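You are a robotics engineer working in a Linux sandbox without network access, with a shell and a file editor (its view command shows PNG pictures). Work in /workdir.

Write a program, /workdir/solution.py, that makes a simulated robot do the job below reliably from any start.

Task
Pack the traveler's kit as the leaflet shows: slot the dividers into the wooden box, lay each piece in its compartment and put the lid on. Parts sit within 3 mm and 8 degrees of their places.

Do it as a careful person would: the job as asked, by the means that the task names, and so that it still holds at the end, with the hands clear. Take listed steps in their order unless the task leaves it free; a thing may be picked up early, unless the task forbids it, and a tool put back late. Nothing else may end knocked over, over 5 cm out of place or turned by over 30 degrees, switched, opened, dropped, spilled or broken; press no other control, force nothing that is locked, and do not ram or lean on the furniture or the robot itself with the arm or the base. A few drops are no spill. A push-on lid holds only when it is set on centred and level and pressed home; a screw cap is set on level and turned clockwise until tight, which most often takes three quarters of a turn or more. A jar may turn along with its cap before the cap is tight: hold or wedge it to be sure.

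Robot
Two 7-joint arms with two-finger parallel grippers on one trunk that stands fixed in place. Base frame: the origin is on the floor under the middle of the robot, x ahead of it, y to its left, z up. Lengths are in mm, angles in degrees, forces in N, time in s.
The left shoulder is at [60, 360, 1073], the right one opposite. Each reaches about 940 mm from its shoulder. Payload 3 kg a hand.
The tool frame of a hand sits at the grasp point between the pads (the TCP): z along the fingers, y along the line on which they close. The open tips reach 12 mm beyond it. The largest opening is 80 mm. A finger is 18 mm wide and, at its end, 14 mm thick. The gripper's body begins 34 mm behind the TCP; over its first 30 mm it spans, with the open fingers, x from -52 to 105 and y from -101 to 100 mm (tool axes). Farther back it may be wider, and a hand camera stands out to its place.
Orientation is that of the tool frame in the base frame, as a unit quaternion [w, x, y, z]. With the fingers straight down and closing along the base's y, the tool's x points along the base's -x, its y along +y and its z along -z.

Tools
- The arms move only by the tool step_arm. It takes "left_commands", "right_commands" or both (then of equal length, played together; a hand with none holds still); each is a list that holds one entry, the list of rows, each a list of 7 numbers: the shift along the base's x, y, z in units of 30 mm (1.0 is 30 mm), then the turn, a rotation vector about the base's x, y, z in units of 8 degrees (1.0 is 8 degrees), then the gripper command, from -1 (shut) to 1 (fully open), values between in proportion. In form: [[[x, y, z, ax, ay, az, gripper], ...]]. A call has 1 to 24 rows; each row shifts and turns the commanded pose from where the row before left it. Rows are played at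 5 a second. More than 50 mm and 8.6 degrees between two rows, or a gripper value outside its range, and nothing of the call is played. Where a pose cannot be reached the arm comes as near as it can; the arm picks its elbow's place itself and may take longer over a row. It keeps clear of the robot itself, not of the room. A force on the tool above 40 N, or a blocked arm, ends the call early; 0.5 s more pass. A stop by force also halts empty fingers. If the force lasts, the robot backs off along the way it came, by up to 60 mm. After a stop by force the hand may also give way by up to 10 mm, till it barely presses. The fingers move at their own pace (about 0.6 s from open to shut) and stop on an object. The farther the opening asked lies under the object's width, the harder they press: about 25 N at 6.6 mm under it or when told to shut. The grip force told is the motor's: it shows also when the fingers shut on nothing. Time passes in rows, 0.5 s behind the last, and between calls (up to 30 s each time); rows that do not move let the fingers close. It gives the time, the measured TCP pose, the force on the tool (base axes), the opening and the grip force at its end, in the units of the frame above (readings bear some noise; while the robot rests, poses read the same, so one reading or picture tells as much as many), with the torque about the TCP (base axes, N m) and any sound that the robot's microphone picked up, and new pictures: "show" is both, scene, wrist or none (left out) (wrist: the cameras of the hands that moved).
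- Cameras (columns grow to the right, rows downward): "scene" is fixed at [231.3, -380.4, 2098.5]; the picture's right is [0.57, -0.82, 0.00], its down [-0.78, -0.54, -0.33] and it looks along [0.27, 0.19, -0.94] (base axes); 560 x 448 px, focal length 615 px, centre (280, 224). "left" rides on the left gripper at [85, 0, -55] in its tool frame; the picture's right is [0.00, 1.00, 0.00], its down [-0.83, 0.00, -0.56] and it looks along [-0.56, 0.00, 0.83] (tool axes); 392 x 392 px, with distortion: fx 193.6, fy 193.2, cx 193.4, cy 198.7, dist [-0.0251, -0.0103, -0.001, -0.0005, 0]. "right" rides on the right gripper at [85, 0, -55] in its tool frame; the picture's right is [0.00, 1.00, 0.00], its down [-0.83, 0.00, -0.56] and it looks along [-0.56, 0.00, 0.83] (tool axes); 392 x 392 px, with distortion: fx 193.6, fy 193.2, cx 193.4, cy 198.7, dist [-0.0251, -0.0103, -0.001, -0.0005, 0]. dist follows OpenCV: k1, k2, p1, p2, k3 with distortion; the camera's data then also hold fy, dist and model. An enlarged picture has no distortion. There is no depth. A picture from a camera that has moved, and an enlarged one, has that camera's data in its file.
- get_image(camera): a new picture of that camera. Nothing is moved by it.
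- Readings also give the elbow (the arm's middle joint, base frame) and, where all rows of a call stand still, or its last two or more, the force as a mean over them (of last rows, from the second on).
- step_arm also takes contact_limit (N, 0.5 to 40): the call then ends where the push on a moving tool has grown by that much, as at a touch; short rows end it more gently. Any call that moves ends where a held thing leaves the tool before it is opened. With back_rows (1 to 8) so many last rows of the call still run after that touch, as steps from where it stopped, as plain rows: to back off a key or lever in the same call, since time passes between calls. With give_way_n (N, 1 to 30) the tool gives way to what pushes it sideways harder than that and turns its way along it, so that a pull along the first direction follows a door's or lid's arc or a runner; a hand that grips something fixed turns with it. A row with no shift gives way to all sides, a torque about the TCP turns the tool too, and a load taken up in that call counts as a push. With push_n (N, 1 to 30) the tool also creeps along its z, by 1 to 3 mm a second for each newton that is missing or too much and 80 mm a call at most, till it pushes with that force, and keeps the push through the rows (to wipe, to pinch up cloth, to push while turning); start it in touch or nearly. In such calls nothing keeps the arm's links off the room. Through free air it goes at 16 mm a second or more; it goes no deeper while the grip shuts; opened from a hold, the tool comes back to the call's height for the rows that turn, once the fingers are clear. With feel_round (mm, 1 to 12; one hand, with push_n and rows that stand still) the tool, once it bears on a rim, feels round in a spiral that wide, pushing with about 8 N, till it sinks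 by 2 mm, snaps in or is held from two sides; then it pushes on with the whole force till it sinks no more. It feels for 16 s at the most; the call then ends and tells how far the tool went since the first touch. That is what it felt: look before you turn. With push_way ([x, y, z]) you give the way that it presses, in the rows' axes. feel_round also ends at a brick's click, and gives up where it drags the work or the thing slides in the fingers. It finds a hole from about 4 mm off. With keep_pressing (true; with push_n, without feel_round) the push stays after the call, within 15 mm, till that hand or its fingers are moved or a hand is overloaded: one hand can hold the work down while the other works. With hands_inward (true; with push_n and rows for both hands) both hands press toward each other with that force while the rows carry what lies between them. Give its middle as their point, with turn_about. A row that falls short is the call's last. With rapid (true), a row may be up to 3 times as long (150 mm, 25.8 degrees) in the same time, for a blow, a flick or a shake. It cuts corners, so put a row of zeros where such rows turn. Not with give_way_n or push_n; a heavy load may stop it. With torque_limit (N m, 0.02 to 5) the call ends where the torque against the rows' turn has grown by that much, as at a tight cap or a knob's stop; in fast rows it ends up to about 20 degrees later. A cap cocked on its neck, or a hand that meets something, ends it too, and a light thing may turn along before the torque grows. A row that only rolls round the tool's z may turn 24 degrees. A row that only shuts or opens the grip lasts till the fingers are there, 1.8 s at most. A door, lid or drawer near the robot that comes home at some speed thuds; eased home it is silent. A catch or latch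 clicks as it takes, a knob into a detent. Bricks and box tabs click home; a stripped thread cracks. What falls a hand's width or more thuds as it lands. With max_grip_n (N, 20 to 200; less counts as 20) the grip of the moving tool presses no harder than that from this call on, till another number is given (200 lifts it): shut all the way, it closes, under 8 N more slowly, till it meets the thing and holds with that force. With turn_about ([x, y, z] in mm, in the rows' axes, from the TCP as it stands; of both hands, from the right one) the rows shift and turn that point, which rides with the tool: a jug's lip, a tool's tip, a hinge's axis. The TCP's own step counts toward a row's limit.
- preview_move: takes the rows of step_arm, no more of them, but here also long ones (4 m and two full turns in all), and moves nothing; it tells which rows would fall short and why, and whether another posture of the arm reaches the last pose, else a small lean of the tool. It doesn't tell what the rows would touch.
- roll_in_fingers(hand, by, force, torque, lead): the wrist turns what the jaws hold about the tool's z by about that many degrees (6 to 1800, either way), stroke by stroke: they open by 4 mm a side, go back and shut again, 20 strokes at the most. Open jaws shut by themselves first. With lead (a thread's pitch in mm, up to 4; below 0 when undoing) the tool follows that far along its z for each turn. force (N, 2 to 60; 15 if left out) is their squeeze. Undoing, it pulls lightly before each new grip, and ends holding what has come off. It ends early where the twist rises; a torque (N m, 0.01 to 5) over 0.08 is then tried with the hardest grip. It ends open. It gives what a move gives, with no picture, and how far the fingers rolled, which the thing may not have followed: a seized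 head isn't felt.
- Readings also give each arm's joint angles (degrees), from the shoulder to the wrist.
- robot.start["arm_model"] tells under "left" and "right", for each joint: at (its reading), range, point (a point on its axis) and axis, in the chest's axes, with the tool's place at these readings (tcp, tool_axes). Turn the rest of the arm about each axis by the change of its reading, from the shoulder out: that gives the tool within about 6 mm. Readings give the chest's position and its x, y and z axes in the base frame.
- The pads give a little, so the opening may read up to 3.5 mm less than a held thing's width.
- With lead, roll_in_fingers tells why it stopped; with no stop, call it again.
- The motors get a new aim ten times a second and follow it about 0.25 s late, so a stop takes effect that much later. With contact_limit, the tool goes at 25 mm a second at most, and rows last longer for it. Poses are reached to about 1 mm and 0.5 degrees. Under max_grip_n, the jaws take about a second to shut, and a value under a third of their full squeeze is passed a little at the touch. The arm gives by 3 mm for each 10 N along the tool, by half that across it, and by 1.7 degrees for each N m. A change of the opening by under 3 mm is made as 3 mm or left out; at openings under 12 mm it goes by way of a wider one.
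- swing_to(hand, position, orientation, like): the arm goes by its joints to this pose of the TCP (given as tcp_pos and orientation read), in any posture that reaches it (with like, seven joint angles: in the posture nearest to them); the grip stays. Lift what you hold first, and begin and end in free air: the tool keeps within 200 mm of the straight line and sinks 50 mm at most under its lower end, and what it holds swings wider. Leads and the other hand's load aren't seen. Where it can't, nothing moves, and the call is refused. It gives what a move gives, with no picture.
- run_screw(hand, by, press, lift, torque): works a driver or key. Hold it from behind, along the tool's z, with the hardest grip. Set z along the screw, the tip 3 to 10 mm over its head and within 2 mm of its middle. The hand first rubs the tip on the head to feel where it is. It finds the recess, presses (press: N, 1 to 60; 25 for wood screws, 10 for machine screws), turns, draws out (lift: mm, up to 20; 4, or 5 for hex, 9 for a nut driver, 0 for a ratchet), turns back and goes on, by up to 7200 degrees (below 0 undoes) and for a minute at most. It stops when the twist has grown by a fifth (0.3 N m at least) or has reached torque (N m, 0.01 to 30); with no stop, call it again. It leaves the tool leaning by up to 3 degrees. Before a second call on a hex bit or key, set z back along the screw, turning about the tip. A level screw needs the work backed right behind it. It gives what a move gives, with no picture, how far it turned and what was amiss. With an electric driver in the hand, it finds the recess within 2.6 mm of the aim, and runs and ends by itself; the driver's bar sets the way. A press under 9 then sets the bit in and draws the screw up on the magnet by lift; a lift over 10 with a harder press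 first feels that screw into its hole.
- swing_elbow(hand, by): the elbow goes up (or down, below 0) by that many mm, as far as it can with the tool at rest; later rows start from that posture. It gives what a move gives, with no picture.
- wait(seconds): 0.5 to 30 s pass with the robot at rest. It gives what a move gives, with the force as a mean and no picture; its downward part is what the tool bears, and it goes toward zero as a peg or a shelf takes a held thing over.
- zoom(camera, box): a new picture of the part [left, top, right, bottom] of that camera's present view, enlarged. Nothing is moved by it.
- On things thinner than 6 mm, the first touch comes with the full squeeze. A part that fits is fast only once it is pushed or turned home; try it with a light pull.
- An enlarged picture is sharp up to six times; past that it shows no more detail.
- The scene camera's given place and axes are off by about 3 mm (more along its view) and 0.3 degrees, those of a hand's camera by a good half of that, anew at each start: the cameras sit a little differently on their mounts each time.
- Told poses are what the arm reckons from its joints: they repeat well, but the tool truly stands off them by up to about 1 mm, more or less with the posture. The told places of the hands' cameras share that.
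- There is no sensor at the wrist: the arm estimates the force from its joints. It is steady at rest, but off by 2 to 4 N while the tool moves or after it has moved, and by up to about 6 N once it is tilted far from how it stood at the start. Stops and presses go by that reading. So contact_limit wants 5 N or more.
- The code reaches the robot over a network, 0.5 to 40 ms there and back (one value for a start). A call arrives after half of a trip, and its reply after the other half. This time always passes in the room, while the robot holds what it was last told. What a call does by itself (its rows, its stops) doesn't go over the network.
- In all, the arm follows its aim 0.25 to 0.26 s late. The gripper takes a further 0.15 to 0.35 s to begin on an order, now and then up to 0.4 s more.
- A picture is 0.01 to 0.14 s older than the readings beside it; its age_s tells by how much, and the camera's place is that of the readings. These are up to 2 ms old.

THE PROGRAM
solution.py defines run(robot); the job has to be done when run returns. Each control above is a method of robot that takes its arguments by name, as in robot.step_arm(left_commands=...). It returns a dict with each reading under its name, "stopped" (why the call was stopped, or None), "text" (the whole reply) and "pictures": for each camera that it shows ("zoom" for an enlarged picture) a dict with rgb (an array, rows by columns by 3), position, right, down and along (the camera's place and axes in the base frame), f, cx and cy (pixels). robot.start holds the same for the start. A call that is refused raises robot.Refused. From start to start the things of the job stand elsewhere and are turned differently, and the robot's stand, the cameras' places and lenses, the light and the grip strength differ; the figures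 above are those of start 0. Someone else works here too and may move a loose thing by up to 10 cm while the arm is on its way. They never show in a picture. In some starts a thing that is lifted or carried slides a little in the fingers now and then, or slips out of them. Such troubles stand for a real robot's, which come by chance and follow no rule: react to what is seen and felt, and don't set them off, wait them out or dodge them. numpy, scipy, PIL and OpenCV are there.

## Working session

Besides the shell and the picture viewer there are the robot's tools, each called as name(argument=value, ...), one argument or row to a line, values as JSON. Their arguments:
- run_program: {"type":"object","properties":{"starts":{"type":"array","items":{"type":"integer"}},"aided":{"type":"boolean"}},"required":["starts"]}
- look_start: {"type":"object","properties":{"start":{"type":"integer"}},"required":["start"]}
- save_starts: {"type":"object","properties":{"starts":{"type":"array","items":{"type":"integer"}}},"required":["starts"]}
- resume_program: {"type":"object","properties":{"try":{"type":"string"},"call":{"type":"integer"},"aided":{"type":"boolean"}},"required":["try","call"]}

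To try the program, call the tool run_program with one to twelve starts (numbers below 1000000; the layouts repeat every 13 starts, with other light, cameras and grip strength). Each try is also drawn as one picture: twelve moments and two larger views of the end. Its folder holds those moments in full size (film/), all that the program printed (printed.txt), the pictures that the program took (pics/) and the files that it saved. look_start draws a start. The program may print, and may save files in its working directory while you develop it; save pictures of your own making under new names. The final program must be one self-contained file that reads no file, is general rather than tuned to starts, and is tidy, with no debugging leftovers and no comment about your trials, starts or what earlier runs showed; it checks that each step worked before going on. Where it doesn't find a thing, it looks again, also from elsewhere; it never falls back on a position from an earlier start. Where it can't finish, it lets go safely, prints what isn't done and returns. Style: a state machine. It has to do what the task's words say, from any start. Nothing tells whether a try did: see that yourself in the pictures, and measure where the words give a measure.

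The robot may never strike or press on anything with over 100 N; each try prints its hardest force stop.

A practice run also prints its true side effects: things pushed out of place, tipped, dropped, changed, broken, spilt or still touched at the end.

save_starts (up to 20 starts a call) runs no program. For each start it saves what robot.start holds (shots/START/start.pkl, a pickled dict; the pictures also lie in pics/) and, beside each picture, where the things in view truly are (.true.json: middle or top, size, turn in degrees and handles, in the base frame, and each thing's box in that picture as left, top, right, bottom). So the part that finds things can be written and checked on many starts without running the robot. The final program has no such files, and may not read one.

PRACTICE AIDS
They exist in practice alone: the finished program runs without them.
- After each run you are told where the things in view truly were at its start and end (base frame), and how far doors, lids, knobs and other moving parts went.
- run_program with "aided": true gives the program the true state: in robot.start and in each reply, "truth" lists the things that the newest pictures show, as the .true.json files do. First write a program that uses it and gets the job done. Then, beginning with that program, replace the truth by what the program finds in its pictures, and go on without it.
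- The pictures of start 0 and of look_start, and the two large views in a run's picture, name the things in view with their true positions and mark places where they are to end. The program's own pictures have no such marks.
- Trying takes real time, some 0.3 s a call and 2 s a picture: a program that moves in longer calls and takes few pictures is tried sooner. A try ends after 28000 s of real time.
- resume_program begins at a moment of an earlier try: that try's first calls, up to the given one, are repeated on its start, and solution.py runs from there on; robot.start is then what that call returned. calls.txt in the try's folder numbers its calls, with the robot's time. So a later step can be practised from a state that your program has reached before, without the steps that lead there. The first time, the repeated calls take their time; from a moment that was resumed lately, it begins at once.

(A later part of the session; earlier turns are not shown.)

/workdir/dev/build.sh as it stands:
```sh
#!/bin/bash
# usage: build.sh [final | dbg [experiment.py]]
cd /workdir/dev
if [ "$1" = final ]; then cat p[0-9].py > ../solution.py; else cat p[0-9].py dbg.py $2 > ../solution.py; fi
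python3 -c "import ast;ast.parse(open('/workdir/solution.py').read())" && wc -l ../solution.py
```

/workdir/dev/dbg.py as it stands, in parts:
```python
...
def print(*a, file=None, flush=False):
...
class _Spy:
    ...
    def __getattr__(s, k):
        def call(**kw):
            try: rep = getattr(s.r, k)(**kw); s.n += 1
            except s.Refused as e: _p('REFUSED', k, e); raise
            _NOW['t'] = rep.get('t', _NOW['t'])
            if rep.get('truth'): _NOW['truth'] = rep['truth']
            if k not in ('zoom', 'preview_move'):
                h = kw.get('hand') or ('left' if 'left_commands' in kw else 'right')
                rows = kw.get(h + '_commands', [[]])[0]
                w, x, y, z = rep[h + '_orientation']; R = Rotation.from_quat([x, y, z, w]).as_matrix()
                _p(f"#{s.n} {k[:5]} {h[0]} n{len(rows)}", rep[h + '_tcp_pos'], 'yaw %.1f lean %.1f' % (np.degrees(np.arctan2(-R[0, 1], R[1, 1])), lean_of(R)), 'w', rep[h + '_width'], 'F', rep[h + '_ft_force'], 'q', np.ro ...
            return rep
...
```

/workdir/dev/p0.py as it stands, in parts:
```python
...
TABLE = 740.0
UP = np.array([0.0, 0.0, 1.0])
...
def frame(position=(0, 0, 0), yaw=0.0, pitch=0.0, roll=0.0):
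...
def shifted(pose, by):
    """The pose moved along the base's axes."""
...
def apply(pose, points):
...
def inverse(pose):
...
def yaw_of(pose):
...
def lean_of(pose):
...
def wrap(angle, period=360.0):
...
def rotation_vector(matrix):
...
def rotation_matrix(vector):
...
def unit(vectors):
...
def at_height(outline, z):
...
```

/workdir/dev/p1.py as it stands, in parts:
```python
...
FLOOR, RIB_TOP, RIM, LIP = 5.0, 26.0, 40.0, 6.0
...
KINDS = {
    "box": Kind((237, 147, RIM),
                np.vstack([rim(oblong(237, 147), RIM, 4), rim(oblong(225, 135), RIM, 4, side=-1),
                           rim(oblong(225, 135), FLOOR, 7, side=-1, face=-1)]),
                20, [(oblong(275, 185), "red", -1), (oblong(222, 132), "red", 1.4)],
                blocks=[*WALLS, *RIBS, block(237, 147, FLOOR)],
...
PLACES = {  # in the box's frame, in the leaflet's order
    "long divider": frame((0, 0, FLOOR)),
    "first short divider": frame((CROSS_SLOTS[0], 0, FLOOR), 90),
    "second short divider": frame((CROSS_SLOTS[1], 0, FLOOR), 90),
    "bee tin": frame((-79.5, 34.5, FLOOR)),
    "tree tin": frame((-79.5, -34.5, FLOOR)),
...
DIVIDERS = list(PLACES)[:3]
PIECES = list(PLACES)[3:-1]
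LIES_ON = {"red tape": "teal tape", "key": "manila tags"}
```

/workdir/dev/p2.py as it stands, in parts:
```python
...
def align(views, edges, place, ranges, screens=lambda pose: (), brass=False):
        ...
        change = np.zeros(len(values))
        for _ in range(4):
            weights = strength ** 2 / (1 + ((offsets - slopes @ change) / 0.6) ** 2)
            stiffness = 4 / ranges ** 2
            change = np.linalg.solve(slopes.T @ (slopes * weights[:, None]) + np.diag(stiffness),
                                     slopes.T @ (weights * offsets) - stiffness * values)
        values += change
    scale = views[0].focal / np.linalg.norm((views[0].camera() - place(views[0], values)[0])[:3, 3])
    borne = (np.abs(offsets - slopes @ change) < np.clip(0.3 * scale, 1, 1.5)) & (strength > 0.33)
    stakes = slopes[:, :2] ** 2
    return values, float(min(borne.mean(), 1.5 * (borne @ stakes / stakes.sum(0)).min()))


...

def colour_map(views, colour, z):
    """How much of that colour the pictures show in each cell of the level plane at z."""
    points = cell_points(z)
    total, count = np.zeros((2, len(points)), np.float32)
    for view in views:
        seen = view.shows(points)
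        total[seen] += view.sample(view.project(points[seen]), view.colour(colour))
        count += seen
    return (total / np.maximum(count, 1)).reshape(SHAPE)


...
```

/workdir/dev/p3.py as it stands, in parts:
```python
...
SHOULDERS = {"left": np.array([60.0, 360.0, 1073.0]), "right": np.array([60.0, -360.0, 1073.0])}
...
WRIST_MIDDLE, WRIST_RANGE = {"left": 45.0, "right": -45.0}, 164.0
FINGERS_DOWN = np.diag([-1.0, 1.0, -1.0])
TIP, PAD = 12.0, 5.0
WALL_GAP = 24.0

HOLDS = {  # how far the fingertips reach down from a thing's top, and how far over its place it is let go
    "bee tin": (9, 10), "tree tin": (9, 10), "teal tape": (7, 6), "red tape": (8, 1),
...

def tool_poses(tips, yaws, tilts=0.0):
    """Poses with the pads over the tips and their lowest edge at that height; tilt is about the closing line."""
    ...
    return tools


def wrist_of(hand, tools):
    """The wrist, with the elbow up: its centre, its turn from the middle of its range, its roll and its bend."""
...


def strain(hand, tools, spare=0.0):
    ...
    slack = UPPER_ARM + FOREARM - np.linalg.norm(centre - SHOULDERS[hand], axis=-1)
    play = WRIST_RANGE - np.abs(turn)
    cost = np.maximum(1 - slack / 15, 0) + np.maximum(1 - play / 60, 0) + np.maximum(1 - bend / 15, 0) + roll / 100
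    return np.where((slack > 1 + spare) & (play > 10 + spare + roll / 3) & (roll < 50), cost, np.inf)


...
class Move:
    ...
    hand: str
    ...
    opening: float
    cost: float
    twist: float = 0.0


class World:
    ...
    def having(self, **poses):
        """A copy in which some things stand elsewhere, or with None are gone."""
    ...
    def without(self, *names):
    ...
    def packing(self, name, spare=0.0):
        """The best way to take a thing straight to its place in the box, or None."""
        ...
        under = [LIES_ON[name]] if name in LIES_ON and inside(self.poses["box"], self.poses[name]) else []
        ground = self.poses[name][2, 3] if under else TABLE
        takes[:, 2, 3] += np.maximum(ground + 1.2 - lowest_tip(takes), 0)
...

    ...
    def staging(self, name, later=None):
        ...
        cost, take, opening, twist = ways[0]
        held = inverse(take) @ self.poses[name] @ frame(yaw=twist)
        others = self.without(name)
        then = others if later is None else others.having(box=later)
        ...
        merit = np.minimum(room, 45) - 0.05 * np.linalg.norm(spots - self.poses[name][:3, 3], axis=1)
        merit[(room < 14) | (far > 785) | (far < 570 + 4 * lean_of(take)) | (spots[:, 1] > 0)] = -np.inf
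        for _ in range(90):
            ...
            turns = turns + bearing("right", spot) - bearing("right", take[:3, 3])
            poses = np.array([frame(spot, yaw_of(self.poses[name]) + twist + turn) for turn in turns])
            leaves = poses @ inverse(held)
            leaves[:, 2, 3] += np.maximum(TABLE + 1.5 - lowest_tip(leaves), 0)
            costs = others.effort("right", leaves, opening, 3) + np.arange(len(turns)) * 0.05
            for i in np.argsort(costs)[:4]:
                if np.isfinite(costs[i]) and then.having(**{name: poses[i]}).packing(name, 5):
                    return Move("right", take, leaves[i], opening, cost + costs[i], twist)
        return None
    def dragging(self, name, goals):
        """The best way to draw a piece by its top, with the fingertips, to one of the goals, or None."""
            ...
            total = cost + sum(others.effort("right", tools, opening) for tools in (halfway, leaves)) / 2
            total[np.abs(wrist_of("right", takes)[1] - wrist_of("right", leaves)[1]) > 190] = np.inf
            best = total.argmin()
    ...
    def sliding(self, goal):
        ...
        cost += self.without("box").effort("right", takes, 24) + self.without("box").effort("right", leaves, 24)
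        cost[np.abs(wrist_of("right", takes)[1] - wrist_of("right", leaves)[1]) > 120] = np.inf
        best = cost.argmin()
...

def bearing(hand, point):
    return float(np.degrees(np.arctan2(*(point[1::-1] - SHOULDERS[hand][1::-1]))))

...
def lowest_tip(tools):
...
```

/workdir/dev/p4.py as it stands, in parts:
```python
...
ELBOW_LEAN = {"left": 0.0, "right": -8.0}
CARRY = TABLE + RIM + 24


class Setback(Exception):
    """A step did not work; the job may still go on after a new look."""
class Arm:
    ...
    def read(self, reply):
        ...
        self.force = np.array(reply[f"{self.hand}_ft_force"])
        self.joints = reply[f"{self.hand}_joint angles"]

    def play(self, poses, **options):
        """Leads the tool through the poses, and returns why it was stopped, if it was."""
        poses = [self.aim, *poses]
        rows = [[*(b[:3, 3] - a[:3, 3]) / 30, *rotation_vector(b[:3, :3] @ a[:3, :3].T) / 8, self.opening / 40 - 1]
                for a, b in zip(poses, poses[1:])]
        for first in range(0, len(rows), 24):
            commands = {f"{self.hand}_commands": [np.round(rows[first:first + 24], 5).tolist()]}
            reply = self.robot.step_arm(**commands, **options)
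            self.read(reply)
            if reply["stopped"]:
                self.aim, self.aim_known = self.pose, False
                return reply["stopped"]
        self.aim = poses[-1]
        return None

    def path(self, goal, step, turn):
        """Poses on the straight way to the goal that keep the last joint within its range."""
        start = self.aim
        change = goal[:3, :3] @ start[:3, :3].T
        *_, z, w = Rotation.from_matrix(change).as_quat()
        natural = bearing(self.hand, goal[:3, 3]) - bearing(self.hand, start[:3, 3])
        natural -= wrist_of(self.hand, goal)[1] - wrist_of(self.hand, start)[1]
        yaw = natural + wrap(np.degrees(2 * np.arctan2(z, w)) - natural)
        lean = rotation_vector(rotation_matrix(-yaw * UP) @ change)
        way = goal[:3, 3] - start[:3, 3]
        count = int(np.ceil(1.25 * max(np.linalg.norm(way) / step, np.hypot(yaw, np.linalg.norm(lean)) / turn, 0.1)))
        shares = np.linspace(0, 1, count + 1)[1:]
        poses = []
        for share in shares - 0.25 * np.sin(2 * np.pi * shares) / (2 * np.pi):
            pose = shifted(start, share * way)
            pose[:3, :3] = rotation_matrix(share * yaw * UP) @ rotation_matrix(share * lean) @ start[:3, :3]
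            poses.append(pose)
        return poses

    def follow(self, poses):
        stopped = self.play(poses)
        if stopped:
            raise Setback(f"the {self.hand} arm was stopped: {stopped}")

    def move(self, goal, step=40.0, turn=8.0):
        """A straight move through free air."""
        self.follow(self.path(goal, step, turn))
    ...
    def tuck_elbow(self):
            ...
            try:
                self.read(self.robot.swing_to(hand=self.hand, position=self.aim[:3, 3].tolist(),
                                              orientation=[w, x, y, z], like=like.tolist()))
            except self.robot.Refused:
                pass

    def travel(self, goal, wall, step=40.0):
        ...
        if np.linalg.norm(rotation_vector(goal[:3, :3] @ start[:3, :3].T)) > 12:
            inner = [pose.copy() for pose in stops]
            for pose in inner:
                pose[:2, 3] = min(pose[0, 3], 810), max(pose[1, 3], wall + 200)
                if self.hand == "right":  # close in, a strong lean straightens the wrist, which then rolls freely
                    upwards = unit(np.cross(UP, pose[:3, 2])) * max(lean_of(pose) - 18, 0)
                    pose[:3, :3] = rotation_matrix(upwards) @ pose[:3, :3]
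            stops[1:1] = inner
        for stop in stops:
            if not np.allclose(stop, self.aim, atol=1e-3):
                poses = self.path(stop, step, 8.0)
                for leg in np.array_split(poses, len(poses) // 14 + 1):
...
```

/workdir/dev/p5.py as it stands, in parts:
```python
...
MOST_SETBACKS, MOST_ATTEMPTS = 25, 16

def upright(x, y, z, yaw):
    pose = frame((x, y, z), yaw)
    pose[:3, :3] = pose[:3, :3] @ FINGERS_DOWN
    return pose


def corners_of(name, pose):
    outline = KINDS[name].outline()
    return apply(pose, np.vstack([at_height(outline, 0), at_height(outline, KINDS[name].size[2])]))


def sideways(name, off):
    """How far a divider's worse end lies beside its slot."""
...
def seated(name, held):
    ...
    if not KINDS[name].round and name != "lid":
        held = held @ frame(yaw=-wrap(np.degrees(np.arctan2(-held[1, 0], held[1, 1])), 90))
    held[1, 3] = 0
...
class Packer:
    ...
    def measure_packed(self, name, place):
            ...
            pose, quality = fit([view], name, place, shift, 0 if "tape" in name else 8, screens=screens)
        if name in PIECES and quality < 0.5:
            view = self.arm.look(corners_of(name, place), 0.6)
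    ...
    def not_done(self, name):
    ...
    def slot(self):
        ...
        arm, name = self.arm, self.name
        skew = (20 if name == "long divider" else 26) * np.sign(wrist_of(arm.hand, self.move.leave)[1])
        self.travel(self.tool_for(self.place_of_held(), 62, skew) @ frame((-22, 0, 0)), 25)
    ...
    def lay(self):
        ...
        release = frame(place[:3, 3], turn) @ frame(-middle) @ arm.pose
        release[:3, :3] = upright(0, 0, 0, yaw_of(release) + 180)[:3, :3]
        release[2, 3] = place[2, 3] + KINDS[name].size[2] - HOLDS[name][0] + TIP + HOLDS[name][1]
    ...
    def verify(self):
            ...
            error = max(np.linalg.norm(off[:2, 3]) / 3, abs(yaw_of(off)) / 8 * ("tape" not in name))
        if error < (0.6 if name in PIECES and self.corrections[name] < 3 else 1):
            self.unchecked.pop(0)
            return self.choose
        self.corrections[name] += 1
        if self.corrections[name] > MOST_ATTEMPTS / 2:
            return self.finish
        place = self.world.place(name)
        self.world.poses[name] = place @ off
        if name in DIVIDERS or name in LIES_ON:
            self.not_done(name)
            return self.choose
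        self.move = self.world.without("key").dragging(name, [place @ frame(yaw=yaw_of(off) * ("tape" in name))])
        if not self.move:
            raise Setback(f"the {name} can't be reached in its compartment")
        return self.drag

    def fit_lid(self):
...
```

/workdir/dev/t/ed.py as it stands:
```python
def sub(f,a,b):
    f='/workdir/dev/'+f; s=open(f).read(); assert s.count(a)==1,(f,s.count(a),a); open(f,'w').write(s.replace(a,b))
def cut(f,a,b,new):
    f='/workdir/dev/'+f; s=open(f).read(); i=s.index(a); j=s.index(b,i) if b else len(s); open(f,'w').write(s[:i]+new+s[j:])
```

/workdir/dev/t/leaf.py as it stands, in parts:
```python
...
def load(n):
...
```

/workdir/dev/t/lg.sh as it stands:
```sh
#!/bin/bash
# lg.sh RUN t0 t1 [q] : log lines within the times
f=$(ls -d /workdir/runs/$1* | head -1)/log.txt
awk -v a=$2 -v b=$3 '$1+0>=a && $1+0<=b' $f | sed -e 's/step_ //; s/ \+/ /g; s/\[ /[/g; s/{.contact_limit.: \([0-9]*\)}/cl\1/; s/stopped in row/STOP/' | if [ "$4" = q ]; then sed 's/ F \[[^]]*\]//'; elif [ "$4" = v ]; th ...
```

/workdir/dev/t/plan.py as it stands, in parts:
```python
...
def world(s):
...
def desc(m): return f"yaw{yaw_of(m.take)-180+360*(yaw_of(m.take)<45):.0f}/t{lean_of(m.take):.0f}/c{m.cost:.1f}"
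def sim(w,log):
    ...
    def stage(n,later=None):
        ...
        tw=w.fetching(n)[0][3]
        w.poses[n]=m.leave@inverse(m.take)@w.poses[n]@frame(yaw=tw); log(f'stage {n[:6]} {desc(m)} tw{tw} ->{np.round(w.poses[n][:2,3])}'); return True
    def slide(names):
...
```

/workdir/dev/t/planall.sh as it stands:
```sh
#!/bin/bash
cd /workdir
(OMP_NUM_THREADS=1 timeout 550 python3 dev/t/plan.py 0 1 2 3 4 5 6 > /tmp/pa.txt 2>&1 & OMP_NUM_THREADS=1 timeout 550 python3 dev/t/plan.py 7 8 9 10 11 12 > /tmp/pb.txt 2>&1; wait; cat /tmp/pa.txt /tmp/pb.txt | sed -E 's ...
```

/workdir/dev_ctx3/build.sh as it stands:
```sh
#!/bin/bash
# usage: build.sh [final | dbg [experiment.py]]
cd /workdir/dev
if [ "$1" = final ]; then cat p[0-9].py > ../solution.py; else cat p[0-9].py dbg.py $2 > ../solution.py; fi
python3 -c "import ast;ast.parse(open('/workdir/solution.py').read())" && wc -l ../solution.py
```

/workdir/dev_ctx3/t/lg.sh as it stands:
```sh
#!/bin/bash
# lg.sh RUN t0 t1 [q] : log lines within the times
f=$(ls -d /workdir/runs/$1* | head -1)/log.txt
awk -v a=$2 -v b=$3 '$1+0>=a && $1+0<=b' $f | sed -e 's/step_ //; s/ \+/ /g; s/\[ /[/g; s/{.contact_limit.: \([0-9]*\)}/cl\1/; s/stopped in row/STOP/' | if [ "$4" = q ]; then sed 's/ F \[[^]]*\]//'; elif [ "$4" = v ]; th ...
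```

run_program(
  starts=[0],
  aided=true,
)

```text
start 0: the program ran to its end; ended at 8 s after 4 calls; force stops 0; side effects: none; picture: runs/021_start0/film.png
truly, at the start (base frame, mm): keepsake box middle [772.0, -143.0, 760.0], turned -89.0 degrees; long divider middle [668.0, 153.0, 755.0], turned -99.0 degrees; short divider middle [601.0, 164.0, 755.0], turned -99.0 degrees; short divider middle [634.0, 158.0, 755.0], turned -99.0 degrees; bee seal tin middle [771.0, -343.0, 748.0], turned 51.0 degrees; tree seal tin middle [694.0, -400.0, 748.0], turned 107.0 degrees; teal washi tape middle [836.0, -382.0, 747.0], turned -91.0 degrees; postage stamp box middle [629.0, -236.0, 748.0], turned -45.0 degrees; pink ticket bundle middle [592.0, -390.0, 748.0], turned 144.0 degrees; manila tag bundle middle [644.0, -482.0, 747.0], turned 40.0 degrees; red washi tape middle [806.0, -471.0, 747.0], turned -8.0 degrees; little brass key middle [615.0, -28.0, 753.0], turned -84.0 degrees; keepsake box lid middle [825.0, 128.0, 756.0], turned -89.0 degrees; divider rest middle [634.0, 158.0, 746.0], turned -99.0 degrees; key rest middle [613.0, -27.0, 745.0], turned -84.0 degrees; teal box left front ear middle [607.0, 387.0, 741.0], turned to -0.0 degrees (shut 90.0, open 0.0)
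truly, at the end (base frame, mm): keepsake box middle [772.0, -143.0, 760.0], turned -89.0 degrees; long divider middle [668.0, 153.0, 755.0], turned -99.0 degrees; short divider middle [601.0, 164.0, 755.0], turned -99.0 degrees; short divider middle [634.0, 158.0, 755.0], turned -99.0 degrees; bee seal tin middle [771.0, -343.0, 748.0], turned 51.0 degrees; tree seal tin middle [694.0, -400.0, 748.0], turned 107.0 degrees; teal washi tape middle [836.0, -382.0, 747.0], turned -91.0 degrees; postage stamp box middle [629.0, -236.0, 748.0], turned -45.0 degrees; pink ticket bundle middle [592.0, -390.0, 748.0], turned 144.0 degrees; manila tag bundle middle [644.0, -482.0, 747.0], turned 40.0 degrees; red washi tape middle [806.0, -471.0, 747.0], turned -8.0 degrees; little brass key middle [615.0, -28.0, 753.0], turned -84.0 degrees; keepsake box lid middle [825.0, 128.0, 756.0], turned -89.0 degrees; divider rest middle [634.0, 158.0, 746.0], turned -99.0 degrees; key rest middle [613.0, -27.0, 745.0], turned -84.0 degrees; teal box left front ear middle [607.0, 387.0, 741.0], turned to -0.0 degrees (shut 90.0, open 0.0)
truly, parts that move: teal box left front ear turns from 90 (shut) to 0 (open) degrees: -0 at the start, -0 to -0 on the way, -0 at the end

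left_wrist_torque: [0.11, -0.21, 0.26]
left_width: 80.0
left_finger_force: 0.0
left_joint angles: [17.2, -0.8, 6.7, 124.9, 0.1, 55.9, 23.8]
left_
[856.1, -321.5, 985.7] None ['left_mean force', 'right_mean force', "right joints allow a turn about the tool'
t: 4.0
left_tcp_pos: [544.9, 144.5, 1036.4]
left_orientation: [0.0, 0.0, 1.0, 0.0]
left_ft_force: [-0.6, 0.1, 0.1]
left_mean force: [-0.51, 0.02, 0.11]
left_wrist_torque: [0.09, -0.19, 0.24]
left_width: 80.0
left_finger_force: 0.1
left_joint angles: [17.2, -0.
[766.9, -321.6, 985.7] None ["right joints allow a turn about the tool's z of"]
t: 6.3
left_tcp_pos: [544.8, 144.6, 1036.5]
left_orientation: [0.0, 0.0, 1.0, 0.0]
left_ft_force: [-0.2, 0.1, 0.4]
left_wrist_torque: [-0.01, -0.2, 0.09]
left_width: 80.0
left_finger_force: 0.1
left_joint angles: [17.2, -0.8, 6.7, 124.9, 0.1, 55.9, 23.8]
left_
[676.2, -321.1, 985.8] None ["right joints allow a turn about the tool's z of"]
t: 7.5
left_tcp_pos: [544.6, 144.4, 1036.5]
left_orientation: [0.0, 0.0, 1.0, 0.0]
left_ft_force: [-1.0, 0.7, 0.1]
left_wrist_torque: [-0.08, -0.36, 0.08]
left_width: 80.0
left_finger_force: 0.0
left_joint angles: [17.2, -0.8, 6.7, 124.9, 0.1, 55.9, 23.8]
left
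pics 0 cpu 0
```

```bash
cd /workdir && grep -n -v -E "^left|^right_(or|ft|wr|wi|fi|jo|el|me)|^chest" runs/021_start0/log.txt | cut -c1-420 | head -30
```

```text
1:   3.1 #1 step_ r n16 [856.1, -321.4, 985.6] yaw 0.2 lean 0.3 w 80.0 F [0.7, 0.3, 0.9] q [2, 63, 3, 31, -3, 85, 3, -345]   
2:   3.1 >> [856.1, -321.4, 985.6] None ['right hand out of reach, approached as far as the arm can', "right joints allow a turn about the tool's z of"]
3:   3.1 t: 3.1
12:right_tcp_pos: [856.1, -321.4, 985.6]
20:right hand out of reach, approached as far as the arm can: row 10 (row 10: the arm is stretched; short by 23.0 mm 
21:   4.0 #2 step_ r n2 [856.1, -321.5, 985.7] yaw 0.2 lean 0.3 w 80.0 F [0.8, 0.2, 0.7] q [2, 63, 3, 31, -3, 85, 3, -345]   
22:   4.0 >> [856.1, -321.5, 985.7] None ['left_mean force', 'right_mean force', "right joints allow a turn about the tool's z of"]
23:   4.0 t: 4.0
33:right_tcp_pos: [856.1, -321.5, 985.7]
42:right joints allow a turn about the tool'
43:   6.3 #3 step_ r n3 [766.9, -321.6, 985.7] yaw 0.2 lean 0.2 w 80.0 F [-0.1, 0.0, -0.2] q [0, 33, 3, 84, -2, 63, 4, -353]   
44:   6.3 >> [766.9, -321.6, 985.7] None ["right joints allow a turn about the tool's z of"]
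45:   6.3 t: 6.3
54:right_tcp_pos: [766.9, -321.6, 985.7]
62:right joints allow a turn about the tool's z of: [120.0, -230.0]
65:   7.5 #4 step_ r n3 [676.2, -321.1, 985.8] yaw 0.2 lean 0.3 w 80.0 F [0.3, -0.5, 1.2] q [0, 17, 4, 109, -2, 54, 4, -354]   
66:   7.5 >> [676.2, -321.1, 985.8] None ["right joints allow a turn about the tool's z of"]
67:   7.5 t: 7.5
76:right_tcp_pos: [676.2, -321.1, 985.8]
84:right joints allow a turn about the tool's z of: [120.0, -220.0]
```

```bash
cd /workdir && cat > dev/t/track.py <<'E'
# track.py RUN name : true pose changes over the run
import sys,pickle,glob,numpy as np
L=pickle.load(open(glob.glob(f'/workdir/runs/{sys.argv[1]}')[0]+'/log.pkl','rb'))
for name in sys.argv[2:]:
    last=None
    for p in L['pics']:
        for t in p['truth'] or []:
            if t['name'].startswith(name) and 'size' in t and (name!='keepsake box' or t['name']==name):
                v=np.r_[t['centre'],t['yaw'],t['tilt']]
                if last is None or np.abs(v-last).max()>2.5: print(name,p['t'],v); last=v
E
python3 dev/t/track.py 020_start11 'keepsake box' 'key rest'; python3 dev/t/track.py 020_start0 'bee'; W=170 dev/t/lg.sh 020_start0 212 226; python3 dev/t/track.py 020_start7 'teal w'; W=170 dev/t/lg.sh 020_start5 598 640 v
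```

```text
keepsake box 11.6 [ 800. -153.  760.   43.    0.]
keepsake box 78.4 [ 760. -144.  760.   88.    0.]
keepsake box 490.5 [ 763. -145.  760.   89.    0.]
keepsake box 645.8 [ 713. -254.  760.   96.    0.]
keepsake box 706.3 [ 713. -214.  760.   96.    0.]
key rest 15.3 [ 630. -160.  745.  -90.    0.]
key rest 645.8 [ 615. -172.  745.  -84.    0.]
bee 11.1 [ 771. -343.  748.   51.    0.]
bee 220.3 [ 773. -337.  748.   51.    0.]
bee 235.0 [ 791. -295.  748.   50.    0.]
bee 272.6 [776. -48. 817. -89.   0.]
bee 285.1 [771. -44. 753. -88.   0.]
bee 380.1 [774. -46. 753. -89.   0.]
 213.3 #158 r n1 [810.2, -344.9, 880.4] yaw 1.4 lean 0.1 w 50.0 F [0.5, -0.8, 0.1] 
 215.6 #159 r n9 [789.0, -344.7, 879.5] yaw 52.6 lean 0.1 w 50.0 F [0.2, -1.0, -0.6] 
 216.5 #160 swing r n0 [789.1, -344.7, 879.6] yaw 52.5 lean 0.0 w 50.0 F [-0.5, -0.6, 0.4] 
 218.4 #161 r n7 [771.8, -344.9, 879.5] yaw 96.2 lean 0.4 w 50.0 F [0.8, -0.1, 0.3] 
 219.3 #162 swing r n0 [771.3, -344.9, 879.7] yaw 96.0 lean 0.2 w 50.0 F [0.9, -1.2, 0.2] 
 220.3 #163 r n2 [771.3, -345.0, 828.9] yaw 96.0 lean 0.2 w 50.0 F [-1.2, -0.5, 0.5] 
 220.3 fit43 bee tin v[35] q0.73 [771.2 -341.8 740. ] 51.0/0.0 moved [2.2 2. 0. ] -0.0 err [-1.8 -4.8 0. ] 0.0 tilt 0
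 221.7 #165 r n4 [770.9, -342.0, 776.9] yaw 96.0 lean 0.3 w 50.0 F [-0.1, -1.9, 1.2] 
 223.4 #166 r n6 [771.8, -341.5, 759.1] yaw 96.0 lean 0.2 w 50.0 F [-1.5, -0.6, 0.6] cl10 
 224.9 #167 r n1 [771.8, -341.5, 759.1] yaw 96.0 lean 0.2 w 0.0 F [-1.6, -0.7, 0.6] 
 224.9 SETBACK the fingers found no bee tin
 224.9 >> Setback: the fingers found no bee tin.
 224.9 STATE recover bee tin
teal w 11.5 [ 873. -305.  747.   47.    0.]
teal w 307.3 [ 902. -258.  747.   44.    0.]
teal w 344.3 [ 839. -301.  747.   42.    0.]
teal w 360.9 [ 797. -105.  816.  121.    0.]
teal w 371.8 [ 799. -105.  752.  120.    0.]
 600.0 fit117 manila tags v[94] q0.97 [741.8 -406.9 740. ] 151.6/0.0 moved [-0.1 0.7 0. ] -0.0 err [0.8 -0.9 0.4] -0.4 tilt 0
 605.0 held118 manila tags v[95] q0.97 [742.2 -406.6 739.9] 151.7/0.2 moved [-0.2 -0.4 -0.1] 0.3 err [1.2 -0.5 -0.7] -0.3 tilt 0
 605.0 slip xyz [-0.1 0.4 0.1] pitch -0.2
 606.4 STATE lay manila tags
 608.0 SETBACK the right arm was stopped: STOP 1 (right hand): the held thing left the tool; the commanded pose is now the measured one
 608.0 >> Setback: the right arm was stopped: STOP 1 (right hand): the held thing left the tool; the commanded pose is now the measured one.
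 608.0 STATE recover manila tags
 611.0 STATE survey manila tags
 626.8 fit119 box v[96, 97, 98] q0.95 [751.9 -149.6 739.5] 87.7/0.0 moved [0.4 -1.9 -0.5] -2.3 err [0.9 0.4 -0.5] 179.7 tilt 0
 626.8 fit120 lid v[96, 97, 98] q1.00 [821.2 151.6 740. ] 89.8/0.0 moved [1.6 -1.2 0. ] -0.2 err [1.2 0.6 -10.5] 179.8 tilt 0
 626.8 fit121 divider rest v[96, 97, 98] q0.74 [655.7 107.8 740. ] 101.8/0.0 moved [3.4 -2.4 0. ] -0.2 
 626.8 fit122 red tape v[96, 97, 98] q0.85 [728.3 -327.3 740. ] 0.0/0.0 moved [0.3 0.7 0. ] 0.0 err [1.3 0.7 0.5] -53.0 tilt 0
 626.8 fit123 manila tags v[96, 97, 98] q0.97 [743.8 -402.2 740. ] 152.2/0.0 moved [-1.7 -0.8 0. ] 2.2 err [0.8 -0.2 0.4] 0.2 tilt 0
 626.8 fit124 key rest v[96, 97, 98] q0.81 [592. -62.9 740. ] 116.5/0.0 moved [1. -0.4 0. ] 4.0 
 626.8 STATE choose manila tags
 634.4 sign manila tags 0.182
 634.4 ident125 manila tags v[99] q1.00 [743.6 -402.3 740. ] 152.0/0.0 moved [0.1 0.2 0. ] -0.2 err [0.6 -0.3 0.4] -0.0 tilt 0
 634.4 STATE plan_packing manila tags
 634.4 STATE fetch manila tags
 638.7 fit126 manila tags v[100] q0.99 [743.8 -402.3 740. ] 151.9/0.0 moved [-0.1 -0.1 0. ] -0.0 err [0.8 -0.3 0.4] -0.1 tilt 0
```

```bash
cd /workdir && for f in $(grep -l "left the tool" runs/*/log.txt); do echo "== $f"; grep -m1 -B400 "#.*left the tool" $f | grep -E "STATE|#" | tac | awk '/STATE fetch/{print; exit} {print}' | tac | awk '/STATE/ || seen || / w [0-9.]+ /' | tail -n 12 | grep -A20 -E "cl10|contact_limit.: 10|STATE (lay|level|slot|stage)" | sed -e 's/step_ //; s/ \+/ /g; s/ F \[.*q \[[^]]*\]//' | cut -c1-100; done 2>/dev/null | head -90
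```

```text
== runs/013_start0/log.txt
 319.8 #248 r n6 [590.0, -390.9, 761.1] yaw -36.5 lean 0.1 w 41.6 {'contact_limit': 10} 
 321.4 #249 r n1 [590.0, -390.9, 761.1] yaw -36.5 lean 0.1 w 31.4 
 322.8 #250 r n4 [590.3, -391.3, 776.5] yaw -36.4 lean 0.1 w 31.4 
 322.8 STATE lay pink tickets
 323.9 #251 r n3 [590.8, -391.0, 827.2] yaw -36.5 lean 0.1 w 31.4 
 324.8 #252 r n2 [590.6, -354.0, 827.6] yaw -36.5 lean 0.2 w 31.4 
 325.8 #253 r n20 [611.5, -336.3, 827.7] yaw -22.4 lean 0.1 w 21.3 stopped in row 3 (right hand): th
== runs/017_start1/log.txt
 351.0 STATE slot long divider
 351.9 #210 r n2 [708.7, -231.2, 830.9] yaw 123.3 lean 0.1 w 2.4 
 352.6 #211 r n1 [708.9, -231.4, 831.8] yaw 123.3 lean 0.0 w 2.4 
 354.0 #212 r n4 [754.7, -175.4, 832.1] yaw 103.2 lean 0.4 w 2.4 
 354.0 STATE recover long divider
 355.1 #215 r n3 [754.5, -175.4, 832.2] yaw 103.4 lean 0.4 w 2.4 
 355.9 #216 r n1 [754.5, -175.4, 832.1] yaw 103.4 lean 0.4 w 2.4 
 355.9 STATE survey long divider
 357.1 #217 r n8 [754.6, -175.0, 914.7] yaw 103.4 lean 0.2 w 0.0 stopped in row 3 (right hand): the 
== runs/019_start7/log.txt
 87.7 #55 r n6 [640.0, 109.5, 766.6] yaw 84.6 lean 0.1 w 15.8 {'contact_limit': 10} 
 88.8 #56 r n1 [640.0, 109.5, 766.6] yaw 84.6 lean 0.1 w 2.7 
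 90.1 #57 r n4 [640.2, 109.7, 781.8] yaw 84.6 lean 0.1 w 2.7 
 90.1 STATE level long divider
 91.2 #58 r n3 [639.6, 109.3, 829.0] yaw 84.6 lean 0.2 w 0.0 stopped in row 3 (right hand): the held
== runs/020_start5/log.txt
 603.4 #465 r n6 [742.0, -406.9, 760.9] yaw -28.1 lean 0.3 w 45.0 {'contact_limit': 10} 
 605.0 #466 r n1 [742.0, -407.0, 760.9] yaw -28.1 lean 0.3 w 34.1 
 606.4 #468 r n4 [741.4, -407.3, 775.7] yaw -28.1 lean 0.3 w 34.1 
 606.4 STATE lay manila tags
 607.5 #469 r n3 [742.1, -407.0, 828.0] yaw -28.1 lean 0.3 w 26.7 
 608.0 #470 r n3 [741.7, -404.6, 827.7] yaw -28.1 lean 0.3 w 0.0 stopped in row 1 (right hand): the 
== runs/020_start7/log.txt
 437.8 #336 r n6 [614.9, -362.6, 761.7] yaw 23.0 lean 0.1 w 41.9 {'contact_limit': 10} 
 439.5 #337 r n1 [614.9, -362.6, 761.7] yaw 23.0 lean 0.1 w 31.4 
 440.9 #339 r n4 [615.0, -362.5, 776.5] yaw 23.0 lean 0.1 w 31.4 
 440.9 STATE lay pink tickets
 442.0 #340 r n3 [615.1, -362.4, 828.2] yaw 23.0 lean 0.1 w 31.4 
 442.8 #341 r n1 [615.1, -353.0, 827.9] yaw 22.8 lean 0.1 w 31.4 
 443.7 #342 r n8 [643.8, -327.5, 827.7] yaw 8.7 lean 0.2 w 0.0 stopped in row 3 (right hand): the he
```

```bash
cd /workdir && python3 - <<'E'
exec(open('/workdir/dev/t/ed.py').read())
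# quality
sub('p2.py',"np.clip(0.3 * scale, 1, 1.5)","np.clip(0.55 * scale, 1, 1.5)")
sub('p2.py',"1.5 * (borne @ stakes","2 * (borne @ stakes")
# twist helpers
sub('p3.py','''def wrist_of(hand, tools):''','''def twist_of(tools):
    """How far the tools are turned about the vertical, whatever their lean."""
    return np.degrees(np.arctan2(-tools[..., 1, 0] - tools[..., 0, 1], tools[..., 1, 1] - tools[..., 0, 0]))


def swing_of(tool):
    """The tool's lean as a level rotation vector."""
    return unit(np.cross(tool[:3, 2], UP)) * lean_of(tool)


def eased(tool, lean):
    """The pose set more upright, so that it leans by no more than that."""
    tool = tool.copy()
    tool[:3, :3] = rotation_matrix(-unit(swing_of(tool)) * max(lean_of(tool) - lean, 0)) @ tool[:3, :3]
    return tool


def winding(hand, tools):
    """About how far the last joint is turned from the middle of its range."""
    return wrap(bearing(hand, tools[..., :3, 3]) - twist_of(tools) - WRIST_MIDDLE[hand])


def wrist_of(hand, tools):''')
sub('p3.py',"    play = WRIST_RANGE - np.abs(turn)\n","    play = WRIST_RANGE - np.maximum(np.abs(turn), np.abs(winding(hand, tools)) - 8)\n")
sub('p3.py','''def bearing(hand, point):
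    return float(np.degrees(np.arctan2(*(point[1::-1] - SHOULDERS[hand][1::-1]))))''','''def bearing(hand, points):
    way = points - SHOULDERS[hand]
    return np.degrees(np.arctan2(way[..., 1], way[..., 0]))''')
sub('p3.py','''total[np.abs(wrist_of("right", takes)[1] - wrist_of("right", leaves)[1]) > 190]''','''total[np.abs(winding("right", takes) - winding("right", leaves)) > 190]''')
sub('p3.py','''cost[np.abs(wrist_of("right", takes)[1] - wrist_of("right", leaves)[1]) > 120]''','''cost[np.abs(winding("right", takes) - winding("right", leaves)) > 120]''')
sub('p5.py',"np.sign(wrist_of(arm.hand, self.move.leave)[1])","np.sign(winding(arm.hand, self.move.leave))")
sub('p3.py',"WALL_GAP = 24.0\n","WALL_GAP = 24.0\nEASY_LEAN = 18.0  # close in, a stronger lean straightens the wrist, which then rolls freely\n")
# staging with less lean
sub('p3.py','''        held = inverse(take) @ self.poses[name] @ frame(yaw=twist)
''','''        squared = self.poses[name] @ frame(yaw=twist)
        leave = eased(take, max(EASY_LEAN, lean_of(take) - 24))  # the piece then comes down edge first
        lowest = min(corners_of(name, leave @ inverse(take) @ squared)[:, 2].min(), lowest_tip(leave) - 1.5)
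        grasp = inverse(frame((*squared[:2, 3], lowest), yaw_of(squared))) @ leave
''')
sub('p3.py',"(far < 570 + 4 * lean_of(take))","(far < 570 + 7 * lean_of(leave))")
sub('p3.py','''            leaves = poses @ inverse(held)
            leaves[:, 2, 3] += np.maximum(TABLE + 1.5 - lowest_tip(leaves), 0)
''','''            leaves = poses @ grasp
''')
sub('p3.py',"yaw_of(self.poses[name]) + twist + turn)","yaw_of(squared) + turn)")
sub('p3.py',"take, leaves[i], opening, cost + costs[i], twist)","take, leaves[i], opening, cost + costs[i])")
sub('p3.py',"    cost: float\n    twist: float = 0.0\n","    cost: float\n")
sub('p5.py','''def corners_of(name, pose):
    outline = KINDS[name].outline()
    return apply(pose, np.vstack([at_height(outline, 0), at_height(outline, KINDS[name].size[2])]))


''','')
sub('p2.py','''def colour_map(''','''def corners_of(name, pose):
    outline = KINDS[name].outline()
    return apply(pose, np.vstack([at_height(outline, 0), at_height(outline, KINDS[name].size[2])]))


def colour_map(''')
sub('p3.py',"ground = self.poses[name][2, 3] if under else TABLE","ground = self.poses[name][2, 3] + max(KINDS[name].size[2] - 6.5, 0) if under else TABLE")
sub('p5.py',"np.arctan2(-held[1, 0], held[1, 1])","np.arctan2(held[1, 0], held[1, 1])")
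# arm
cut('p4.py','    def path(self','    def follow(self','''    def path(self, goal, step, turn):
        """Poses on the straight way to the goal that keep the last joint within its range."""
        start, hand = self.aim, self.hand
        twist = bearing(hand, goal[:3, 3]) - winding(hand, goal) - bearing(hand, start[:3, 3]) + winding(hand, start)
        first, last = swing_of(start), swing_of(goal)
        turned_back = rotation_matrix(-twist * UP) @ last
        carried = np.linalg.norm(turned_back - first) < np.linalg.norm(last - first) / 2  # keeps a load level
        lean = (turned_back if carried else last) - first
        way = goal[:3, 3] - start[:3, 3]
        count = int(np.ceil(1.25 * max(np.linalg.norm(way) / step, np.hypot(twist, np.linalg.norm(lean)) / turn, 0.1)))
        shares = np.linspace(0, 1, count + 1)[1:]
        poses = []
        for share in shares - 0.25 * np.sin(2 * np.pi * shares) / (2 * np.pi):
            pose = upright(*start[:3, 3] + share * way, twist_of(start) + share * twist)
            swing = rotation_matrix(carried * share * twist * UP) @ (first + share * lean)
            pose[:3, :3] = rotation_matrix(swing) @ pose[:3, :3]
            poses.append(pose)
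        return poses

''')
sub('p5.py','''def upright(x, y, z, yaw):
    pose = frame((x, y, z), yaw)
    pose[:3, :3] = pose[:3, :3] @ FINGERS_DOWN
    return pose


''','')
sub('p3.py','''def tool_poses(''','''def upright(x, y, z, yaw):
    pose = frame((x, y, z), yaw)
    pose[:3, :3] = pose[:3, :3] @ FINGERS_DOWN
    return pose


def tool_poses(''')
sub('p4.py','''        self.joints = reply[f"{self.hand}_joint angles"]
''','''        self.joints = reply[f"{self.hand}_joint angles"]

    def heed(self, reply):
        """Takes in the reply to a move, and returns why the move ended early, if it did."""
        self.read(reply)
        reason = reply["stopped"] or (OUT_OF_REACH if OUT_OF_REACH in reply["text"] else None)
        if reason:
            self.aim, self.aim_known = self.pose, False
        return reason
''')
sub('p4.py','''            reply = self.robot.step_arm(**commands, **options)
            self.read(reply)
            if reply["stopped"]:
                self.aim, self.aim_known = self.pose, False
                return reply["stopped"]
''','''            stopped = self.heed(self.robot.step_arm(**commands, **options))
            if stopped:
                return stopped
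''')
sub('p4.py','CARRY = TABLE + RIM + 24\n','CARRY = TABLE + RIM + 24\nOUT_OF_REACH = "out of reach"\n')
sub('p4.py','''        stopped = self.play(poses)
        if stopped:
''','''        stopped = self.play(poses)
        miss = inverse(poses[-1]) @ self.pose
        if stopped == OUT_OF_REACH and np.linalg.norm([*miss[:3, 3], *rotation_vector(miss[:3, :3])]) < 3:
            return
        if stopped:
''')
sub('p4.py','''                self.read(self.robot.swing_to(hand=self.hand, position=self.aim[:3, 3].tolist(),
                                              orientation=[w, x, y, z], like=like.tolist()))
            except self.robot.Refused:
                pass
''','''                stopped = self.heed(self.robot.swing_to(hand=self.hand, position=self.aim[:3, 3].tolist(),
                                                        orientation=[w, x, y, z], like=like.tolist()))
            except self.robot.Refused:
                return
            if stopped:
                raise Setback(f"the {self.hand} arm was stopped: {stopped}")
''')
sub('p4.py','''            inner = [pose.copy() for pose in stops]
            for pose in inner:
                pose[:2, 3] = min(pose[0, 3], 810), max(pose[1, 3], wall + 200)
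                if self.hand == "right":  # close in, a strong lean straightens the wrist, which then rolls freely
                    upwards = unit(np.cross(UP, pose[:3, 2])) * max(lean_of(pose) - 18, 0)
                    pose[:3, :3] = rotation_matrix(upwards) @ pose[:3, :3]
''','''            inner = [eased(pose, EASY_LEAN if self.hand == "right" else 90) for pose in stops]
            for pose in inner:
                pose[:2, 3] = min(pose[0, 3], 810), max(pose[1, 3], wall + 200)
''')
sub('p5.py',"upright(0, 0, 0, yaw_of(release) + 180)","upright(0, 0, 0, twist_of(release))")
sub('dbg.py',"rep['stopped'] or '',","rep['stopped'] or ('SHORT ' + rep['text'].split('as the arm can')[1][:90] if 'out of reach' in rep['text'] else ''),")
E
sed -i 's/w.poses\[n\]=m.leave@inverse(m.take)@w.poses\[n\]@frame(yaw=tw);/P=m.leave@inverse(m.take)@w.poses[n]@frame(yaw=tw); w.poses[n]=frame((*P[:2,3],740),yaw_of(P));/' dev/t/plan.py
cat > dev/t/path.py <<'E'
exec(open('/workdir/dev/t/lib.py').read())
class A(Arm):
    def __init__(s,h,a): s.hand=h; s.aim=a
rng=np.random.default_rng(0); worst=0
for i in range(300):
    T=tool_poses(rng.uniform((500,-500,800),(850,100,900),(2,3)),rng.uniform(-180,180,2),rng.uniform(-40,40,2)*(rng.random(2)>.3))
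    P=[T[0]]+A('right',T[0]).path(T[1],40,8)
    assert np.allclose(P[-1],T[1],atol=1e-6)
    worst=max(worst,max(np.linalg.norm(rotation_vector(b[:3,:3]@a[:3,:3].T)) for a,b in zip(P,P[1:])))
    assert lean_of(eased(T[0],18))<18.01
print(worst)
E
python3 dev/t/path.py; dev/t/planall.sh
```

```text
8.653829051514986
0 True 7s slide [-32.  20.] 0; stage stamp  yaw45/t0/c0.3 tw0 ->[ 630. -300.]; stage manila yaw-50/t9/c1.6 tw0 ->[ 690. -450.]; lid yaw171/t16/c1.9
1 True 11s slide [-32. -50.] 40; stage bee ti yaw11/t18/c2.0 tw0 ->[ 750. -460.]; NOSTAGE teal tape; pull teal t yaw191/t40/c5.2 ->[868. -68.]; stage teal t yaw192/t24/c4.4 tw0 ->[688.  -0.]; lid yaw85/t34/c5.1
2 True 5s stage bee ti yaw21/t0/c0.0 tw0 ->[ 720. -410.]; slide [-80.   0.] 0; stage tree t yaw-72/t0/c0.0 tw0 ->[ 700. -440.]; lid yaw168/t22/c2.7
3 True 7s slide [-24. -10.] 5; stage bee ti yaw180/t21/c4.6 tw0 ->[ 839. -419.]; stage teal t yaw155/t33/c3.6 tw0 ->[ 836. -418.]; stage manila yaw4/t9/c1.1 tw0 ->[ 840. -340.]; lid yaw161/t22/c2.7
4 True 3s stage bee ti yaw-4/t15/c1.5 tw0 ->[ 720. -510.]; stage stamp  yaw-96/t0/c0.9 tw0 ->[ 640. -540.]; stage pink t yaw136/t6/c0.6 tw0 ->[ 820. -540.]; lid yaw216/t28/c4.0
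5 True 1s stage bee ti yaw9/t15/c1.3 tw0 ->[ 840. -340.]; stage stamp  yaw-50/t12/c3.7 tw-24 ->[ 830. -460.]; lid yaw170/t22/c2.9
6 True 7s slide [-32.   0.] 10; stage bee ti yaw-8/t12/c1.0 tw0 ->[ 840. -440.]; stage red ta yaw195/t36/c7.3 tw0 ->[ 833. -289.]; lid yaw173/t16/c1.9
7 True 6s slide [-8.  0.] 15; stage teal t yaw7/t12/c1.0 tw0 ->[ 840. -310.]; stage red ta yaw166/t39/c5.7 tw0 ->[ 834. -437.]; lid yaw157/t22/c3.6
8 True 6s slide [-48.  10.] -5; stage bee ti yaw-62/t0/c0.1 tw0 ->[ 710. -460.]; stage stamp  yaw14/t0/c0.3 tw0 ->[620.  -0.]; stage manila yaw-11/t30/c6.8 tw36 ->[ 836. -339.]; stage red ta yaw-7/t6/c0.5 tw0 ->[ 840. -440.]; lid yaw156/t22/c3.5
9 True 3s slide [-32.  20.] 20; stage bee ti yaw179/t27/c4.8 tw0 ->[ 838. -399.]; NOSTAGE manila tags; pull manila yaw-61/t25/c2.7 ->[ 836. -407.]; lid yaw159/t16/c2.2
10 True 5s stage stamp  yaw97/t0/c0.0 tw0 ->[ 800. -450.]; slide [-112.   10.] 0; stage bee ti yaw-10/t21/c2.2 tw0 ->[ 839. -281.]; lid yaw171/t16/c1.8
11 True 5s slide [-56. -30.] 45; stage tree t yaw-60/t0/c0.1 tw0 ->[ 780. -460.]; stage manila yaw5/t15/c1.4 tw0 ->[ 830. -450.]; stage key yaw90/t0/c0.8 tw0 ->[ 640. -380.]; lid yaw164/t28/c4.2
12 True 6s slide [-32.  20.] 0; stage bee ti yaw4/t18/c1.5 tw0 ->[ 840. -310.]; stage red ta yaw184/t30/c4.6 tw0 ->[ 837. -289.]; lid yaw173/t16/c1.8
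```

```bash
cd /workdir && python3 - <<'E'
exec(open('/workdir/dev/t/ed.py').read())
sub('p3.py',"    play = WRIST_RANGE - np.maximum(np.abs(turn), np.abs(winding(hand, tools)) - 8)\n","    play = np.where(np.abs(winding(hand, tools)) < 170, WRIST_RANGE - np.abs(turn), 0)\n")
sub('p4.py',"def move(self, goal, step=40.0, turn=8.0)","def move(self, goal, step=40.0, turn=TURN_STEP)")
sub('p4.py',"self.path(stop, step, 8.0)","self.path(stop, step, TURN_STEP)")
sub('p4.py','CARRY = TABLE + RIM + 24\n','CARRY = TABLE + RIM + 24\nTURN_STEP = 7.5\n')
# verify: keep a piece that is within tolerance if it can't be set better
sub('p5.py','''        if error < (0.6 if name in PIECES and self.corrections[name] < 3 else 1):
            self.unchecked.pop(0)
            return self.choose
        self.corrections[name] += 1
        if self.corrections[name] > MOST_ATTEMPTS / 2:
            return self.finish
        place = self.world.place(name)
        self.world.poses[name] = place @ off
        if name in DIVIDERS or name in LIES_ON:
            self.not_done(name)
            return self.choose
        self.move = self.world.without("key").dragging(name, [place @ frame(yaw=yaw_of(off) * ("tape" in name))])
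        if not self.move:
            raise Setback(f"the {name} can't be reached in its compartment")
        return self.drag
''','''        place, retake = self.world.place(name), name in DIVIDERS or name in LIES_ON
        self.world.poses[name], self.move = place @ off, None
        if error > (0.6 if name in PIECES and self.corrections[name] < 3 else 1):
            self.corrections[name] += 1
            if self.corrections[name] > MOST_ATTEMPTS / 2:
                return self.finish
            goal = place @ frame(yaw=yaw_of(off) * ("tape" in name))
            self.move = self.world.packing(name) if retake else self.world.without("key").dragging(name, [goal])
        if self.move and retake:
            self.not_done(name)
        elif self.move:
            return self.drag
        elif error > 1:
            raise Setback(f"the {name} can't be reached in its compartment")
        else:
            self.unchecked.pop(0)
        return self.choose
''')
sub('p5.py',"if name in PIECES and quality < 0.5:","if name in PIECES and quality < 0.75:")
E
dev/t/planall.sh | grep -E "^(1|11) |False"; cat > /tmp/t.py <<'E'
exec(open('/workdir/dev/t/plan.py').read().split("if __name__")[0])
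for s in (2,7,11):
    w=world(s); w.poses['box']=shifted(w.poses['box'],(750-w.poses['box'][0,3],0,0))
    for n in PLACES:
        if n!='lid': w.poses[n]=w.place(n)
    for n in ('red tape','key'):
        print(s,n,[ (m:=w.having(**{n:w.place(n)@frame((*d,0))}).packing(n)) and (desc(m),round(float(lowest_tip(m.take)),1)) for d in ((2,2),(-2,-2),(2,-2),(-3,3),(0,6),(6,0),(0,-8))])
E
python3 /tmp/t.py
```

```text
1 True 17s slide [-40. -40.] 35; stage bee ti yaw1/t18/c2.0 tw0 ->[ 750. -460.]; stage teal t yaw192/t36/c7.1 tw0 ->[683.  -1.]; lid yaw105/t34/c3.9
11 True 4s slide [-40.  10.] 45; long d yaw91/t6/c1.4; stage tree t yaw-60/t0/c0.1 tw0 ->[ 780. -460.]; stage manila yaw5/t15/c1.4 tw0 ->[ 830. -450.]; stage key yaw90/t0/c0.1 tw0 ->[ 640. -330.]; lid yaw164/t22/c3.2
2 red tape [('yaw166/t0/c0.0', 769.7), ('yaw151/t0/c0.0', 769.7), ('yaw-14/t0/c0.0', 769.7), ('yaw-14/t0/c0.0', 769.7), ('yaw166/t0/c0.0', 769.7), ('yaw-14/t0/c0.0', 769.7), ('yaw136/t0/c0.0', 769.7)]
2 key [('yaw91/t0/c0.0', 760.9), ('yaw91/t0/c0.7', 760.9), ('yaw91/t0/c0.7', 760.9), ('yaw91/t0/c0.0', 760.9), ('yaw91/t0/c0.7', 760.9), ('yaw91/t0/c0.0', 760.9), None]
7 red tape [('yaw166/t0/c0.0', 769.7), ('yaw151/t0/c0.0', 769.7), ('yaw151/t0/c0.0', 769.7), ('yaw166/t0/c0.0', 769.7), ('yaw166/t0/c0.0', 769.7), ('yaw166/t0/c0.0', 769.7), ('yaw136/t0/c0.0', 769.7)]
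7 key [('yaw91/t0/c0.0', 760.9), ('yaw91/t0/c0.7', 760.9), ('yaw91/t0/c0.7', 760.9), ('yaw91/t0/c0.0', 760.9), ('yaw91/t0/c0.7', 760.9), ('yaw91/t0/c0.0', 760.9), None]
11 red tape [('yaw118/t0/c0.0', 769.7), ('yaw103/t0/c0.0', 769.7), ('yaw103/t0/c0.0', 769.7), ('yaw118/t0/c0.0', 769.7), ('yaw118/t0/c0.0', 769.7), ('yaw118/t0/c0.0', 769.7), ('yaw88/t0/c0.0', 769.7)]
11 key [('yaw43/t0/c1.8', 760.9), ('yaw43/t0/c2.4', 760.9), None, ('yaw43/t0/c1.5', 760.9), ('yaw43/t0/c2.3', 760.9), None, None]
```

```bash
cd /workdir && dev/build.sh dbg
```

```text
1923 ../solution.py
```

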